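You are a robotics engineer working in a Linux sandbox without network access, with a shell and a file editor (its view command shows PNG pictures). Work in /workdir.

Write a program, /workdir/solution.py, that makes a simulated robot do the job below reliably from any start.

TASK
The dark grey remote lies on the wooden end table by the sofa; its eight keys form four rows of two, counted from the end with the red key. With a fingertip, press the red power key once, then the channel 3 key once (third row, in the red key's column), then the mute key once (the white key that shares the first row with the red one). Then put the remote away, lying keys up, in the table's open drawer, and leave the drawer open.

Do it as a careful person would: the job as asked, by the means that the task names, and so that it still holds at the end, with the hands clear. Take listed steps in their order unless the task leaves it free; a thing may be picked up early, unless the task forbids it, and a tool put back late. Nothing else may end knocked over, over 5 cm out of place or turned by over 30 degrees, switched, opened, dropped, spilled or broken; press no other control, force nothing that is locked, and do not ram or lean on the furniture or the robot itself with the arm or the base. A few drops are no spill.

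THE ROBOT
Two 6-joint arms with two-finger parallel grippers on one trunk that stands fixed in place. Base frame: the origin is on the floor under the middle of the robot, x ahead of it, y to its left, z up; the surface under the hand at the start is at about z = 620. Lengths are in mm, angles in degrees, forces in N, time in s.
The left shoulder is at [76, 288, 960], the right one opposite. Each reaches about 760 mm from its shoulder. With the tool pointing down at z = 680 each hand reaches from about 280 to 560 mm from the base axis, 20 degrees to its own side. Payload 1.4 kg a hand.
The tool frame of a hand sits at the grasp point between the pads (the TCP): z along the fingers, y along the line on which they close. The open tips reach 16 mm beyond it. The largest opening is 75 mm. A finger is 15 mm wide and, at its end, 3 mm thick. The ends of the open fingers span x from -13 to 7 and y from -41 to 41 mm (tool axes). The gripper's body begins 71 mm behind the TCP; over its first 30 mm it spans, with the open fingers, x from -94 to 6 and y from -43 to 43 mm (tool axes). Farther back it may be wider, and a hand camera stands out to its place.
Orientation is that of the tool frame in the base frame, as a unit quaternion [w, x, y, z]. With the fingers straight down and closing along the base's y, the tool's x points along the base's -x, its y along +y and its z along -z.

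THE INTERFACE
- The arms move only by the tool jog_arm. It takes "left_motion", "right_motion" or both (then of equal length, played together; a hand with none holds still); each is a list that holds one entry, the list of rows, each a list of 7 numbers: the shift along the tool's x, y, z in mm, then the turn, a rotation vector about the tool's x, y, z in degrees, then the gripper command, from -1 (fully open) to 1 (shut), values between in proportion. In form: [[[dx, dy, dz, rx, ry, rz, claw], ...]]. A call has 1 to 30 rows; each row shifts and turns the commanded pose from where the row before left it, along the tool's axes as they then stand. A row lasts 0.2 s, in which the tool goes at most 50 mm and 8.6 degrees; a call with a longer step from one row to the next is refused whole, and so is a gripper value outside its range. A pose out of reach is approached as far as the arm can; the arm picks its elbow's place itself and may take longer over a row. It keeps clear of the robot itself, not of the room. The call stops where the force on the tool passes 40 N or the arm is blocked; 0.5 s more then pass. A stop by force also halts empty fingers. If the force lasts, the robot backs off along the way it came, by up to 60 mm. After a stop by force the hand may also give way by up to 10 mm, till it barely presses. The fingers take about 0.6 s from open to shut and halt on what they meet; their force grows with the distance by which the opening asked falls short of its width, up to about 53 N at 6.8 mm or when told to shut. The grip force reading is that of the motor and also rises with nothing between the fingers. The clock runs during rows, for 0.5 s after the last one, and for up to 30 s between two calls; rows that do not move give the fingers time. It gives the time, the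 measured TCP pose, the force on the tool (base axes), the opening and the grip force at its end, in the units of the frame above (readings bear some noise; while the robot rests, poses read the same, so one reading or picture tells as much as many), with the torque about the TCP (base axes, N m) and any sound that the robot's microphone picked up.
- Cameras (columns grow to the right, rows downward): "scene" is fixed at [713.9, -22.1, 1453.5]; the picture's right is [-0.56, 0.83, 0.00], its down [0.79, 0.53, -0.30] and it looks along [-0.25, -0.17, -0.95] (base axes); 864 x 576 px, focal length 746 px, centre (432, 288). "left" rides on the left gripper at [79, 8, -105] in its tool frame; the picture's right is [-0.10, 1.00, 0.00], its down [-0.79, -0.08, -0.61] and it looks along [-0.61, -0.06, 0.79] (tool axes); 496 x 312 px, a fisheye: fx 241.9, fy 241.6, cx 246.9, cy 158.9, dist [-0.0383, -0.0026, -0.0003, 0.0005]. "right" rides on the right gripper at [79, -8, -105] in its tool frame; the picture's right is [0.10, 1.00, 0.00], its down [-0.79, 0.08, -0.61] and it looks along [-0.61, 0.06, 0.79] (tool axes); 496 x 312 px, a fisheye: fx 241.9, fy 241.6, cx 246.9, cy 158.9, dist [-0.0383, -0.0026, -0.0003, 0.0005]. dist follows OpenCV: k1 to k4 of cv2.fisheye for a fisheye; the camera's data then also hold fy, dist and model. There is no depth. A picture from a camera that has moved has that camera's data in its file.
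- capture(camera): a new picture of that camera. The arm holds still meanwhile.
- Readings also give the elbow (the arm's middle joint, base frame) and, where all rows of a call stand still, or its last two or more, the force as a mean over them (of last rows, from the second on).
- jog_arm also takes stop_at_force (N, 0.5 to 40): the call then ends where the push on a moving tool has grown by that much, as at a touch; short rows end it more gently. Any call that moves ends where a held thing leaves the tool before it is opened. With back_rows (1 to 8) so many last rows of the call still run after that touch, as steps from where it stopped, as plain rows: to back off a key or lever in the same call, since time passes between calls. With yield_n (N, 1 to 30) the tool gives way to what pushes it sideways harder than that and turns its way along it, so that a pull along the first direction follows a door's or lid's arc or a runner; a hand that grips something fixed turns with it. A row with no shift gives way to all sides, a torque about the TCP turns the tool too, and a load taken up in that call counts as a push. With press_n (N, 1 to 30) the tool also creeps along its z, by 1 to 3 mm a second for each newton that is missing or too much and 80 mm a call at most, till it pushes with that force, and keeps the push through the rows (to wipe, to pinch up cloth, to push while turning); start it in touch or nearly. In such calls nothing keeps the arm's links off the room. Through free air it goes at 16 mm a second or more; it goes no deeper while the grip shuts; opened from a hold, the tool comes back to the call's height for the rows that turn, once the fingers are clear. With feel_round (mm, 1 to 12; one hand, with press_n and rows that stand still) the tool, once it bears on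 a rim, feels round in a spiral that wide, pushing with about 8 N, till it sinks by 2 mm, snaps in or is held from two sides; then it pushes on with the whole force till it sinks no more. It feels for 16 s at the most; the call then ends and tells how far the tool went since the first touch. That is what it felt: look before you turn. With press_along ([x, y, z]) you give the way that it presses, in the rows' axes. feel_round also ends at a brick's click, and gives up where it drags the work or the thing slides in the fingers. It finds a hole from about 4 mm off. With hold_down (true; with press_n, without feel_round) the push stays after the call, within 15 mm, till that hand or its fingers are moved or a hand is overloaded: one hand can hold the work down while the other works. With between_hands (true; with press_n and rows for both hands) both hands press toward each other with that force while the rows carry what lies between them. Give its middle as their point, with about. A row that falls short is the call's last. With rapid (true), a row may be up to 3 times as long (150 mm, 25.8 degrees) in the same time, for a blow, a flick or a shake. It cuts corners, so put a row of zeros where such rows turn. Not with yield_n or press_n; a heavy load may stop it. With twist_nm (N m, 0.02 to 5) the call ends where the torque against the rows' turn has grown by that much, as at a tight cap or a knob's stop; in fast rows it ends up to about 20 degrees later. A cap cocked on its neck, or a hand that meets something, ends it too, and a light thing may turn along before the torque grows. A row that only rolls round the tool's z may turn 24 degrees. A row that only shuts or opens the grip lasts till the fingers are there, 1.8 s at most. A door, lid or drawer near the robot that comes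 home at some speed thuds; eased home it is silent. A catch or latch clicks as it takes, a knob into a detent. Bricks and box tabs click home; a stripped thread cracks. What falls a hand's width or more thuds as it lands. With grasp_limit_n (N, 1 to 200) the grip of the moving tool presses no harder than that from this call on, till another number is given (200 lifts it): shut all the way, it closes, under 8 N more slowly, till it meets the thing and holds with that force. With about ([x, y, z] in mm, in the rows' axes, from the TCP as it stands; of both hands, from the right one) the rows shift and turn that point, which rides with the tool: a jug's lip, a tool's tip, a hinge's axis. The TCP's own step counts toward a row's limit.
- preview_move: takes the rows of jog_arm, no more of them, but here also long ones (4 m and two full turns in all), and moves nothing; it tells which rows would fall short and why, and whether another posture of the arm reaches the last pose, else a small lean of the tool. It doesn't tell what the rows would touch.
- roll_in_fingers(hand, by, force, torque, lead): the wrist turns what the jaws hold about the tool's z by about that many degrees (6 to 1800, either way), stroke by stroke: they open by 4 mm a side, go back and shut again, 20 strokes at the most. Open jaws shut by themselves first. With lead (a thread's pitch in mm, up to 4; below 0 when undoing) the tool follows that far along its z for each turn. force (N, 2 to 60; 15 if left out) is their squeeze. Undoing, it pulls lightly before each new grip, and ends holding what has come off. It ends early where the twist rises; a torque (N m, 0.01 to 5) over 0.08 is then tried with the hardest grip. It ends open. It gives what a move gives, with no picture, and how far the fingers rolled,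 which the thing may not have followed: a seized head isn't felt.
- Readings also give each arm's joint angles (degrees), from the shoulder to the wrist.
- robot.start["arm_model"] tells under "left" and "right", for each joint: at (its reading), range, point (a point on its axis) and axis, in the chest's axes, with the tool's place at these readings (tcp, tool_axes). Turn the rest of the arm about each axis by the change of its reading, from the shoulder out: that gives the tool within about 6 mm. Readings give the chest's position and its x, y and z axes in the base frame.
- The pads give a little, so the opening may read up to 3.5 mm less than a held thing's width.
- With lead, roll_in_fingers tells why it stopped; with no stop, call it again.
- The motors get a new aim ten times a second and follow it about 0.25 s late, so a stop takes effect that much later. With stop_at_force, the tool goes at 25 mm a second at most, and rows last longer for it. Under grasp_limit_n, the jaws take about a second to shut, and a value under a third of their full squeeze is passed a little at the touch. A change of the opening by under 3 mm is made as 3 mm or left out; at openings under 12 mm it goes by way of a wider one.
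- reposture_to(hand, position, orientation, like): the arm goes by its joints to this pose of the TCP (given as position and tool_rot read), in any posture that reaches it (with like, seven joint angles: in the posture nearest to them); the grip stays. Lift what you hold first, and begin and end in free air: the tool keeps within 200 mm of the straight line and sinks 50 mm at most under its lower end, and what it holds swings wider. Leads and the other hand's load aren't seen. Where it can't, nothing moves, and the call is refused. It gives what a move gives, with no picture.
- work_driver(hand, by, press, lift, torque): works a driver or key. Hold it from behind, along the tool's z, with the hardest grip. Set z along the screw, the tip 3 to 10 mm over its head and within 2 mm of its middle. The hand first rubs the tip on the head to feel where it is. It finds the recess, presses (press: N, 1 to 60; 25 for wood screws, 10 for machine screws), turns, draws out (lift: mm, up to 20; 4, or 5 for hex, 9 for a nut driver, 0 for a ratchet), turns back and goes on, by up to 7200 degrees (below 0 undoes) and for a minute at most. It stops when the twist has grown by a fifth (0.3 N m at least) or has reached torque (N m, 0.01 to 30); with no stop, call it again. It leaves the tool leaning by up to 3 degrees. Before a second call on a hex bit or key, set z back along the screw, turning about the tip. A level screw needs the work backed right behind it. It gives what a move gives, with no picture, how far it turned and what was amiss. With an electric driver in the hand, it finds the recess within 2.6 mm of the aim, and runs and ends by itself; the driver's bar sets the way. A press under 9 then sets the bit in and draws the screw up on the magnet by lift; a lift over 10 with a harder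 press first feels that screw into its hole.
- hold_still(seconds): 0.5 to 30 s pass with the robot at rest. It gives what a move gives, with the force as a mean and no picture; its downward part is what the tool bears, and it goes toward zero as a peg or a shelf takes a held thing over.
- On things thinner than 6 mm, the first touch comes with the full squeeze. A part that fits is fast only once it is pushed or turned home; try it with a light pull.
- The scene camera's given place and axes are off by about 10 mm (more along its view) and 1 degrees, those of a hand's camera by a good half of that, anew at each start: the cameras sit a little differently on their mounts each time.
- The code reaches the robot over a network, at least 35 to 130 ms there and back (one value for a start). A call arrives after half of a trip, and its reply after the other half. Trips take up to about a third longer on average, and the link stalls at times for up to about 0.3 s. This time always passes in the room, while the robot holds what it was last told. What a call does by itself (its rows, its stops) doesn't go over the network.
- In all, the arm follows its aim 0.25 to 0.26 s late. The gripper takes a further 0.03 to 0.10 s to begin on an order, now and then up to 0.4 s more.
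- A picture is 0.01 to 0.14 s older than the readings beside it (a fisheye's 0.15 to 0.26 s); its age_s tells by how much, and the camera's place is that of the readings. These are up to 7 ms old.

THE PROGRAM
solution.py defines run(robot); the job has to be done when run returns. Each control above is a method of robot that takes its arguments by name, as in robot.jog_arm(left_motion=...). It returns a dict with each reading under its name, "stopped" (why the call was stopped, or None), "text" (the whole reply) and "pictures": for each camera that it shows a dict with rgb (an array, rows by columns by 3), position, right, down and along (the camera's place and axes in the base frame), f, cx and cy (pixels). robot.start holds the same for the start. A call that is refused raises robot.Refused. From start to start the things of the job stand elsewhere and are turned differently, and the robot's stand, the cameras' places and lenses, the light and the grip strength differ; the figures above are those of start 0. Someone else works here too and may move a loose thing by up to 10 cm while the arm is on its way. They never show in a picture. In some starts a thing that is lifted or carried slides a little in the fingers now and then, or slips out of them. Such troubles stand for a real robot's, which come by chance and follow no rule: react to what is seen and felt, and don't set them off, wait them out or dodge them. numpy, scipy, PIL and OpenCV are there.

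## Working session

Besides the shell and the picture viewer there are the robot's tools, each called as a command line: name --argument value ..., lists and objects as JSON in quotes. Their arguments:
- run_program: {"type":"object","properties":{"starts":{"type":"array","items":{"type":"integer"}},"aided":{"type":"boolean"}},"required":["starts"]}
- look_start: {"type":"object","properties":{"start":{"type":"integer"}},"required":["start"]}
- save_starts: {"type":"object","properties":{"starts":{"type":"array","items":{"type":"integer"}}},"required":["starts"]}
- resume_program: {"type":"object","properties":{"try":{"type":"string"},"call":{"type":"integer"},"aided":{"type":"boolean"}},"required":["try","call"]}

Start 0 reads:
time: 0.0
left_position: [330.2, 52.2, 901.1]
left_tool_rot: [0.004, 0.003, 1.0, -0.001]
left_ft_force: [-0.1, -0.6, 0.3]
left_moment: [0.0, -0.02, 0.03]
left_width: 75.0
left_finger_force: 0.1
left_joint angles: [38.4, 29.7, 0.0, 84.9, 65.0, 90.2, 38.1]
left_elbow: [177.9, 206.0, 1189.1]
right_position: [435.1, -346.5, 866.1]
right_tool_rot: [0.004, -0.005, 1.0, 0.002]
right_ft_force: [0.5, -0.7, 0.3]
right_moment: [0.02, -0.03, 0.0]
right_width: 75.0
right_finger_force: 0.0
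right_joint angles: [-6.4, 36.3, 0.0, 82.6, 60.7, 89.6, -7.0]
right_elbow: [235.0, -320.1, 1172.9]
chest position: [-0.1, -0.0, 960.1]
chest axes: [[1.0, 0.0, 0.0], [0.0, 1.0, 0.0], [0.0, 0.0, 1.0]]
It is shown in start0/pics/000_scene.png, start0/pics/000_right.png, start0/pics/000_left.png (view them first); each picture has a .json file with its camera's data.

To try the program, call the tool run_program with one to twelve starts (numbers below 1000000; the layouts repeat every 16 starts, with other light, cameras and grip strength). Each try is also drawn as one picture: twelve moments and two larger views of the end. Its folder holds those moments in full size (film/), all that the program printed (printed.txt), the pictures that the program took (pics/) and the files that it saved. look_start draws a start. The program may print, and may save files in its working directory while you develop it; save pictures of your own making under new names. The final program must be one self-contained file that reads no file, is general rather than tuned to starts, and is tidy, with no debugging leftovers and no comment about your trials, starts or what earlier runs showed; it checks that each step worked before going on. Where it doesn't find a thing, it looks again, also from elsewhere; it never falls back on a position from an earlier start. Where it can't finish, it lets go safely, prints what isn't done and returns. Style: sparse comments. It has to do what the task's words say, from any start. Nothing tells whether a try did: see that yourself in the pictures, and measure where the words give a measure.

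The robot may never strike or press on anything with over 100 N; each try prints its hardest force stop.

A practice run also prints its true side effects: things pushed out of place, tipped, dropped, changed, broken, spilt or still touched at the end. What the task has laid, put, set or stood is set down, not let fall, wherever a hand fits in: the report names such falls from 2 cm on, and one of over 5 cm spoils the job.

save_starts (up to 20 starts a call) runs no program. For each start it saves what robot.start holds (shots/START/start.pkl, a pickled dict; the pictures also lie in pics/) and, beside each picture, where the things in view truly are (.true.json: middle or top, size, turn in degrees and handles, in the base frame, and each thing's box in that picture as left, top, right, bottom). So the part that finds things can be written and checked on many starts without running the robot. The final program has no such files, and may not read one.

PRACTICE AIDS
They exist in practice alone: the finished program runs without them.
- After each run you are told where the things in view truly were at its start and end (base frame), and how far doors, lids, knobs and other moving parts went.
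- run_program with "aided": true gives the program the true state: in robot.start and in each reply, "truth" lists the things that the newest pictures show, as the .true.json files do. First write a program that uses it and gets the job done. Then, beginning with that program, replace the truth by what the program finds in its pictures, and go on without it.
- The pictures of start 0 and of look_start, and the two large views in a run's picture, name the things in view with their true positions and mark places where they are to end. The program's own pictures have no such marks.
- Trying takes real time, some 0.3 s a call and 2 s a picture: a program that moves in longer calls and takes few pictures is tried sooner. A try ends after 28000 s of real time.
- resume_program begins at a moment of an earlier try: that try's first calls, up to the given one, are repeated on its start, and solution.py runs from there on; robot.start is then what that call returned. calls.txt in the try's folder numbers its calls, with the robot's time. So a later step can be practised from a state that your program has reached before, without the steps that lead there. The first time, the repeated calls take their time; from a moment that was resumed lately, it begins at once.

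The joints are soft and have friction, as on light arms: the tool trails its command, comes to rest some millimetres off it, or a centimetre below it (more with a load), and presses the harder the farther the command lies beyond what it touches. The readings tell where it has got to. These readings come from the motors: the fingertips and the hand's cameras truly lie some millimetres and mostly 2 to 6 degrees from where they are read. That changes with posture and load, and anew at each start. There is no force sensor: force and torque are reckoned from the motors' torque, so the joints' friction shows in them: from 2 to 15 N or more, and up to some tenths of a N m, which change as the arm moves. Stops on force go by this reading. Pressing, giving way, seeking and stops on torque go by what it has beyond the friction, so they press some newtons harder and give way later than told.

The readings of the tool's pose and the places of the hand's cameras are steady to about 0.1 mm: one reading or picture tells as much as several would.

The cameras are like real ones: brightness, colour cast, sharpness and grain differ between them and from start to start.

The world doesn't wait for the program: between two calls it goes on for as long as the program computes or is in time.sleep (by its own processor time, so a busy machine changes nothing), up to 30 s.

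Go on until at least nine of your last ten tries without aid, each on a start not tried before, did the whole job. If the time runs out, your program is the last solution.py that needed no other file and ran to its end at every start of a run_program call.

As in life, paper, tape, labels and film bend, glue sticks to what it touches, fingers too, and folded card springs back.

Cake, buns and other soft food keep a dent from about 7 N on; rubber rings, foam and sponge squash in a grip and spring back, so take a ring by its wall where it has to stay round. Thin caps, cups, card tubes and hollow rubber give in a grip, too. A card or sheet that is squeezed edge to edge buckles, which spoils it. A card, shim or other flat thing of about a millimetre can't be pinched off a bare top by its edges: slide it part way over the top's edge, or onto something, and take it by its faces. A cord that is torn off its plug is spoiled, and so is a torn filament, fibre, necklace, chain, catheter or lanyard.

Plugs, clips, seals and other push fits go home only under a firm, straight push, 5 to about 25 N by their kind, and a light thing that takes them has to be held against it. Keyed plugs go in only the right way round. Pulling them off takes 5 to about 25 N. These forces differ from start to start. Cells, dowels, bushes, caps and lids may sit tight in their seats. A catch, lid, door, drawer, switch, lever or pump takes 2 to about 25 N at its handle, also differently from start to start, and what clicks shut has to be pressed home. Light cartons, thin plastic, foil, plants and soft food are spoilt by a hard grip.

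```bash
cd /workdir; ls -laR . | head -50; cat start0/pics/*.json; nproc; python3 -c "import cv2, scipy, numpy; print(cv2.__version__, scipy.__version__, numpy.__version__)"; pip list 2>/dev/null
```

```text
.:
total 16
drwxr-xr-x  4 agent agent 4096 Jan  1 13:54 .
drwxr-xr-x 22 root  root  4096 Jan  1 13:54 ..
drwxr-xr-x  2 agent agent 4096 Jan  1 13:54 pics
drwxr-xr-x  3 agent agent 4096 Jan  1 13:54 start0

./pics:
total 8
drwxr-xr-x 2 agent agent 4096 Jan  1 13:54 .
drwxr-xr-x 4 agent agent 4096 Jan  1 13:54 ..

./start0:
total 12
drwxr-xr-x 3 agent agent 4096 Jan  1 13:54 .
drwxr-xr-x 4 agent agent 4096 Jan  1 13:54 ..
drwxr-xr-x 2 agent agent 4096 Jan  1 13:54 pics

./start0/pics:
total 1128
drwxr-xr-x 2 agent agent   4096 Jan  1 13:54 .
drwxr-xr-x 3 agent agent   4096 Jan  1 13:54 ..
-rw-r--r-- 1 agent agent    273 Jan  1  1970 000_left.json
-rw-r--r-- 1 agent agent 239939 Jan  1  1970 000_left.png
-rw-r--r-- 1 agent agent    274 Jan  1  1970 000_right.json
-rw-r--r-- 1 agent agent 218858 Jan  1  1970 000_right.png
-rw-r--r-- 1 agent agent    196 Jan  1  1970 000_scene.json
-rw-r--r-- 1 agent agent 671181 Jan  1  1970 000_scene.png
{"position": [250.3, 59.8, 1005.0], "right": [0.1021, 0.9948, 0.0003], "down": [0.7816, -0.0805, 0.6185], "along": [0.6154, -0.063, -0.7857], "f": 241.9, "cx": 246.9, "cy": 158.9, "fy": 241.6, "dist": [-0.0383, -0.0026, -0.0003, 0.0005], "model": "fisheye", "age_s": 0.234}{"position": [355.3, -354.8, 970.1], "right": [-0.1073, 0.9942, 0.0055], "down": [0.7816, 0.0809, 0.6186], "along": [0.6146, 0.0707, -0.7857], "f": 241.9, "cx": 246.9, "cy": 158.9, "fy": 241.6, "dist": [-0.0383, -0.0026, -0.0003, 0.0005], "model": "fisheye", "age_s": 0.199}{"position": [713.9, -22.1, 1453.5], "right": [-0.5595, 0.8288, 0.0], "down": [0.7904, 0.5336, -0.3008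], "along": [-0.2493, -0.1683, -0.9537], "f": 745.6, "cx": 432.0, "cy": 288.0, "age_s": 0.023}2
4.12.0 1.16.1 2.3.5
```

View /workdir/start0/pics/000_scene.png

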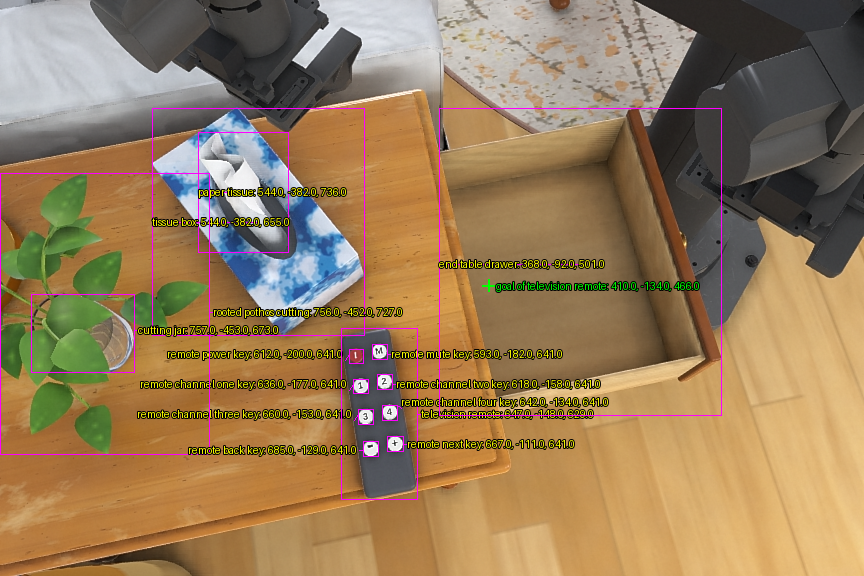

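View /workdir/start0/pics/000_right.png

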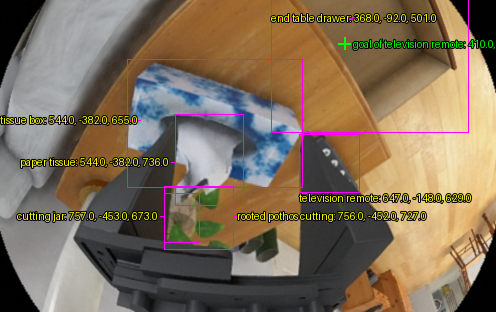

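View /workdir/start0/pics/000_left.png

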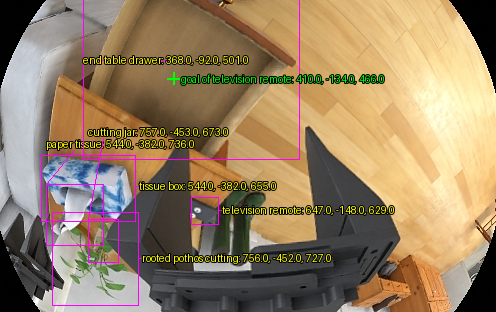

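save_starts --starts '[0,1,2,3,4,5,6,7,8,9,10,11,12,13,14,15]'

```text
shots/0: start.pkl, pics/000_scene.true.json, pics/000_right.true.json, pics/000_left.true.json
shots/1: start.pkl, pics/000_scene.true.json, pics/000_right.true.json, pics/000_left.true.json
shots/2: start.pkl, pics/000_scene.true.json, pics/000_right.true.json, pics/000_left.true.json
shots/3: start.pkl, pics/000_scene.true.json, pics/000_right.true.json, pics/000_left.true.json
shots/4: start.pkl, pics/000_scene.true.json, pics/000_right.true.json, pics/000_left.true.json
shots/5: start.pkl, pics/000_scene.true.json, pics/000_right.true.json, pics/000_left.true.json
shots/6: start.pkl, pics/000_scene.true.json, pics/000_right.true.json, pics/000_left.true.json
shots/7: start.pkl, pics/000_scene.true.json, pics/000_right.true.json, pics/000_left.true.json
shots/8: start.pkl, pics/000_scene.true.json, pics/000_right.true.json, pics/000_left.true.json
shots/9: start.pkl, pics/000_scene.true.json, pics/000_right.true.json, pics/000_left.true.json
shots/10: start.pkl, pics/000_scene.true.json, pics/000_right.true.json, pics/000_left.true.json
shots/11: start.pkl, pics/000_scene.true.json, pics/000_right.true.json, pics/000_left.true.json
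shots/12: start.pkl, pics/000_scene.true.json, pics/000_right.true.json, pics/000_left.true.json
shots/13: start.pkl, pics/000_scene.true.json, pics/000_right.true.json, pics/000_left.true.json
shots/14: start.pkl, pics/000_scene.true.json, pics/000_right.true.json, pics/000_left.true.json
shots/15: start.pkl, pics/000_scene.true.json, pics/000_right.true.json, pics/000_left.true.json
```

```bash
cd /workdir; ls -R shots/0; cat shots/0/pics/000_scene.true.json; python3 -c "
import pickle
d=pickle.load(open('shots/0/start.pkl','rb'))
for k,v in d.items():
    if k=='pictures':
        for c,p in v.items(): print(c,{a:(b if a!='rgb' else b.shape) for a,b in p.items()})
    else: print(k,repr(v))
"
```

```text
shots/0:
pics
start.pkl

shots/0/pics:
000_left.json
000_left.png
000_left.true.json
000_right.json
000_right.png
000_right.true.json
000_scene.json
000_scene.png
000_scene.true.json
{"time_s": 0.0, "things": [{"name": "remote power key", "centre": [612.0, -200.0, 641.0], "handles": [[612.0, -200.0, 642.0]], "moves": "slides", "axis": [0.0, 0.0, -1.0], "now": -0.0, "shut_open": [0.0, 2.0], "box": [349, 349, 363, 363]}, {"name": "remote channel three key", "centre": [660.0, -153.0, 641.0], "handles": [[660.0, -153.0, 642.0]], "moves": "slides", "axis": [0.0, 0.0, -1.0], "now": -0.0, "shut_open": [0.0, 2.0], "box": [358, 409, 373, 424]}, {"name": "remote mute key", "centre": [593.0, -182.0, 641.0], "handles": [[593.0, -182.0, 642.0]], "moves": "slides", "axis": [0.0, 0.0, -1.0], "now": -0.0, "shut_open": [0.0, 2.0], "box": [372, 344, 387, 359]}, {"name": "television remote", "centre": [647.0, -148.0, 629.0], "size": [56.0, 180.0, 18.0], "yaw": 134.0, "tilt": 0, "foot_top_z": [620.0, 638.0], "box": [341, 328, 417, 499]}, {"name": "inside of the end table drawer", "top":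 [410.0, -134.0, 466.0], "size": [316.0, 400.0], "yaw": -135.0}, {"name": "paper tissue", "centre": [544.0, -382.0, 736.0], "size": [104.0, 38.0, 142.0], "yaw": -108.0, "tilt": 0, "foot_top_z": [665.0, 807.0], "box": [198, 132, 288, 252]}, {"name": "tissue box", "centre": [544.0, -382.0, 655.0], "size": [235.0, 117.0, 70.0], "yaw": -108.0, "tilt": 0, "foot_top_z": [620.0, 690.0], "box": [152, 108, 364, 335]}, {"name": "remote channel two key", "centre": [618.0, -158.0, 641.0], "handles": [[618.0, -158.0, 642.0]], "moves": "slides", "axis": [0.0, 0.0, -1.0], "now": -0.0, "shut_open": [0.0, 2.0], "box": [377, 374, 392, 389]}, {"name": "remote channel one key", "centre": [636.0, -177.0, 641.0], "handles": [[636.0, -177.0, 642.0]], "moves": "slides", "axis": [0.0, 0.0, -1.0], "now": -0.0, "shut_open": [0.0, 2.0], "box": [353, 379, 368, 393]}, {"name": "rooted pothos cutting", "centre": [756.0, -452.0, 727.0], "size": [282.0, 273.0, 208.0], "yaw": 135.0, "tilt": 0, "foot_top_z": [624.0, 831.0], "box": [0, 173, 209, 454]}, {"name": "remote channel four key", "centre": [642.0, -134.0, 641.0], "handles": [[642.0, -134.0, 642.0]], "moves": "slides", "axis": [0.0, 0.0, -1.0], "now": -0.0, "shut_open": [0.0, 2.0], "box": [382, 405, 397, 420]}, {"name": "cutting jar", "centre": [757.0, -453.0, 673.0], "size": [72.0, 70.0, 105.0], "yaw": 135.0, "tilt": 0, "foot_top_z": [620.0, 725.0], "box": [31, 294, 134, 372]}, {"name": "remote next key", "centre": [667.0, -111.0, 641.0], "handles": [[667.0, -111.0, 642.0]], "moves": "slides", "axis": [0.0, 0.0, -1.0], "now": -0.0, "shut_open": [0.0, 2.0], "box": [387, 436, 403, 451]}, {"name": "remote back key", "centre": [685.0, -129.0, 641.0], "handles": [[685.0, -129.0, 642.0]], "moves": "slides", "axis": [0.0, 0.0, -1.0], "now": -0.0, "shut_open":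 [0.0, 2.0], "box": [363, 441, 378, 456]}, {"name": "end table drawer", "centre": [368.0, -92.0, 501.0], "handles": [[236.0, 40.0, 521.0]], "moves": "slides", "axis": [-0.71, 0.71, 0.0], "now": 310.0, "shut_open": [0.0, 315.0], "box": [439, 108, 721, 415]}]}stopped None
text 'time: 0.0\nleft_position: [330.2, 52.2, 901.1]\nleft_tool_rot: [0.004, 0.003, 1.0, -0.001]\nleft_ft_force: [-0.1, -0.6, 0.3]\nleft_moment: [0.0, -0.02, 0.03]\nleft_width: 75.0\nleft_finger_force: 0.1\nleft_joint angles: [38.4, 29.7, 0.0, 84.9, 65.0, 90.2, 38.1]\nleft_elbow: [177.9, 206.0, 1189.1]\nright_position: [435.1, -346.5, 866.1]\nright_tool_rot: [0.004, -0.005, 1.0, 0.002]\nright_ft_force: [0.5, -0.7, 0.3]\nright_moment: [0.02, -0.03, 0.0]\nright_width: 75.0\nright_finger_force: 0.0\nright_joint angles: [-6.4, 36.3, 0.0, 82.6, 60.7, 89.6, -7.0]\nright_elbow: [235.0, -320.1, 1172.9]\nchest position: [-0.1, -0.0, 960.1]\nchest axes: [[1.0, 0.0, 0.0], [0.0, 1.0, 0.0], [0.0, 0.0, 1.0]]'
time 0.0
left_position [330.2, 52.2, 901.1]
left_tool_rot [0.004, 0.003, 1.0, -0.001]
left_ft_force [-0.1, -0.6, 0.3]
left_moment [0.0, -0.02, 0.03]
left_width 75.0
left_finger_force 0.1
left_joint angles [38.4, 29.7, 0.0, 84.9, 65.0, 90.2, 38.1]
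left_elbow [177.9, 206.0, 1189.1]
right_position [435.1, -346.5, 866.1]
right_tool_rot [0.004, -0.005, 1.0, 0.002]
right_ft_force [0.5, -0.7, 0.3]
right_moment [0.02, -0.03, 0.0]
right_width 75.0
right_finger_force 0.0
right_joint angles [-6.4, 36.3, 0.0, 82.6, 60.7, 89.6, -7.0]
right_elbow [235.0, -320.1, 1172.9]
chest position [-0.1, -0.0, 960.1]
chest axes [[1.0, 0.0, 0.0], [0.0, 1.0, 0.0], [0.0, 0.0, 1.0]]
scene {'position': array([ 713.9,  -22.1, 1453.5]), 'right': array([-0.5595,  0.8288,  0.    ]), 'down': array([ 0.7904,  0.5336, -0.3008]), 'along': array([-0.2493, -0.1683, -0.9537]), 'f': 745.6, 'cx': 432.0, 'cy': 288.0, 'age_s': 0.023, 'rgb': (576, 864, 3)}
right {'position': array([ 355.3, -354.8,  970.1]), 'right': array([-0.1073,  0.9942,  0.0055]), 'down': array([0.7816, 0.0809, 0.6186]), 'along': array([ 0.6146,  0.0707, -0.7857]), 'f': 241.9, 'cx': 246.9, 'cy': 158.9, 'fy': 241.6, 'dist': array([-0.0383, -0.0026, -0.0003,  0.0005]), 'model': 'fisheye', 'age_s': 0.199, 'rgb': (312, 496, 3)}
left {'position': array([ 250.3,   59.8, 1005. ]), 'right': array([1.021e-01, 9.948e-01, 3.000e-04]), 'down': array([ 0.7816, -0.0805,  0.6185]), 'along': array([ 0.6154, -0.063 , -0.7857]), 'f': 241.9, 'cx': 246.9, 'cy': 158.9, 'fy': 241.6, 'dist': array([-0.0383, -0.0026, -0.0003,  0.0005]), 'model': 'fisheye', 'age_s': 0.234, 'rgb': (312, 496, 3)}
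arm_model {'left': {'at': [38.38, 29.7, 0.0, 84.93, 64.95, 90.24, 38.11], 'range': [[-148.0, 173.0], [-88.0, 118.0], [0.0, 0.0], [2.0, 175.0], [-88.0, 88.0], [2.0, 178.0], [-118.0, 118.0]], 'point': [[60.0, 300.0, -40.9], [75.7, 287.6, 0.0], [75.7, 287.6, 0.0], [178.2, 206.4, 229.3], [372.4, 52.6, 181.8], [403.8, 27.7, 108.1], [373.1, 52.2, 72.5]], 'axis': [[0.0, 0.0, -1.0], [0.6209, 0.7839, 0.0], [0.0, 0.0, 0.0], [0.6209, 0.7839, 0.0], [0.6209, 0.7839, 0.0], [0.7839, -0.6208, 0.0074], [-0.0084, 0.0012, 1.0]], 'slides': [False, False, False, False, False, False, False], 'tcp': [330.2, 52.2, -58.9], 'tool_axes': [[-1.0, 0.0046, -0.0085], [0.0046, 1.0, -0.0012], [0.0084, -0.0012, -1.0]]}, 'right': {'at': [-6.41, 36.33, 0.0, 82.58, 60.67, 89.63, -6.97], 'range': [[-148.0, 173.0], [-88.0, 118.0], [0.0, 0.0], [2.0, 175.0], [-88.0, 88.0], [2.0, 178.0], [-118.0, 118.0]], 'point': [[60.0, -300.0, -40.9], [79.9, -302.2, 0.0], [79.9, -302.2, 0.0], [235.3, -319.7, 212.7], [477.3, -346.9, 146.8], [517.0, -351.3, 73.1], [478.1, -346.7, 37.5]], 'axis': [[0.0, 0.0, 1.0], [0.1116, 0.9937, 0.0], [0.0, 0.0, 0.0], [0.1116, 0.9937, 0.0], [0.1116, 0.9937, 0.0], [-0.9937, 0.1116, -0.0074], [0.0081, 0.0056, -1.0]], 'slides': [False, False, False, False, False, False, False], 'tcp': [435.1, -346.4, -93.9], 'tool_axes': [[-0.9999, -0.0098, -0.0081], [-0.0099, 0.9999, 0.0055], [0.0081, 0.0056, -1.0]]}}
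```

```bash
cd /workdir; mkdir -p dev; python3 -c "
import pickle, numpy as np, cv2
for g in range(4):
    ims=[]
    for s in range(g*4,g*4+4):
        d=pickle.load(open(f'shots/{s}/start.pkl','rb'))
        im=d['pictures']['scene']['rgb'].copy()
        cv2.putText(im,str(s),(10,30),0,1,(255,0,0),2)
        ims.append(im)
    m=np.vstack([np.hstack(ims[:2]),np.hstack(ims[2:])])
    cv2.imwrite(f'dev/m{g}.jpg',m[...,::-1])
"
```

```text
(no output)
```

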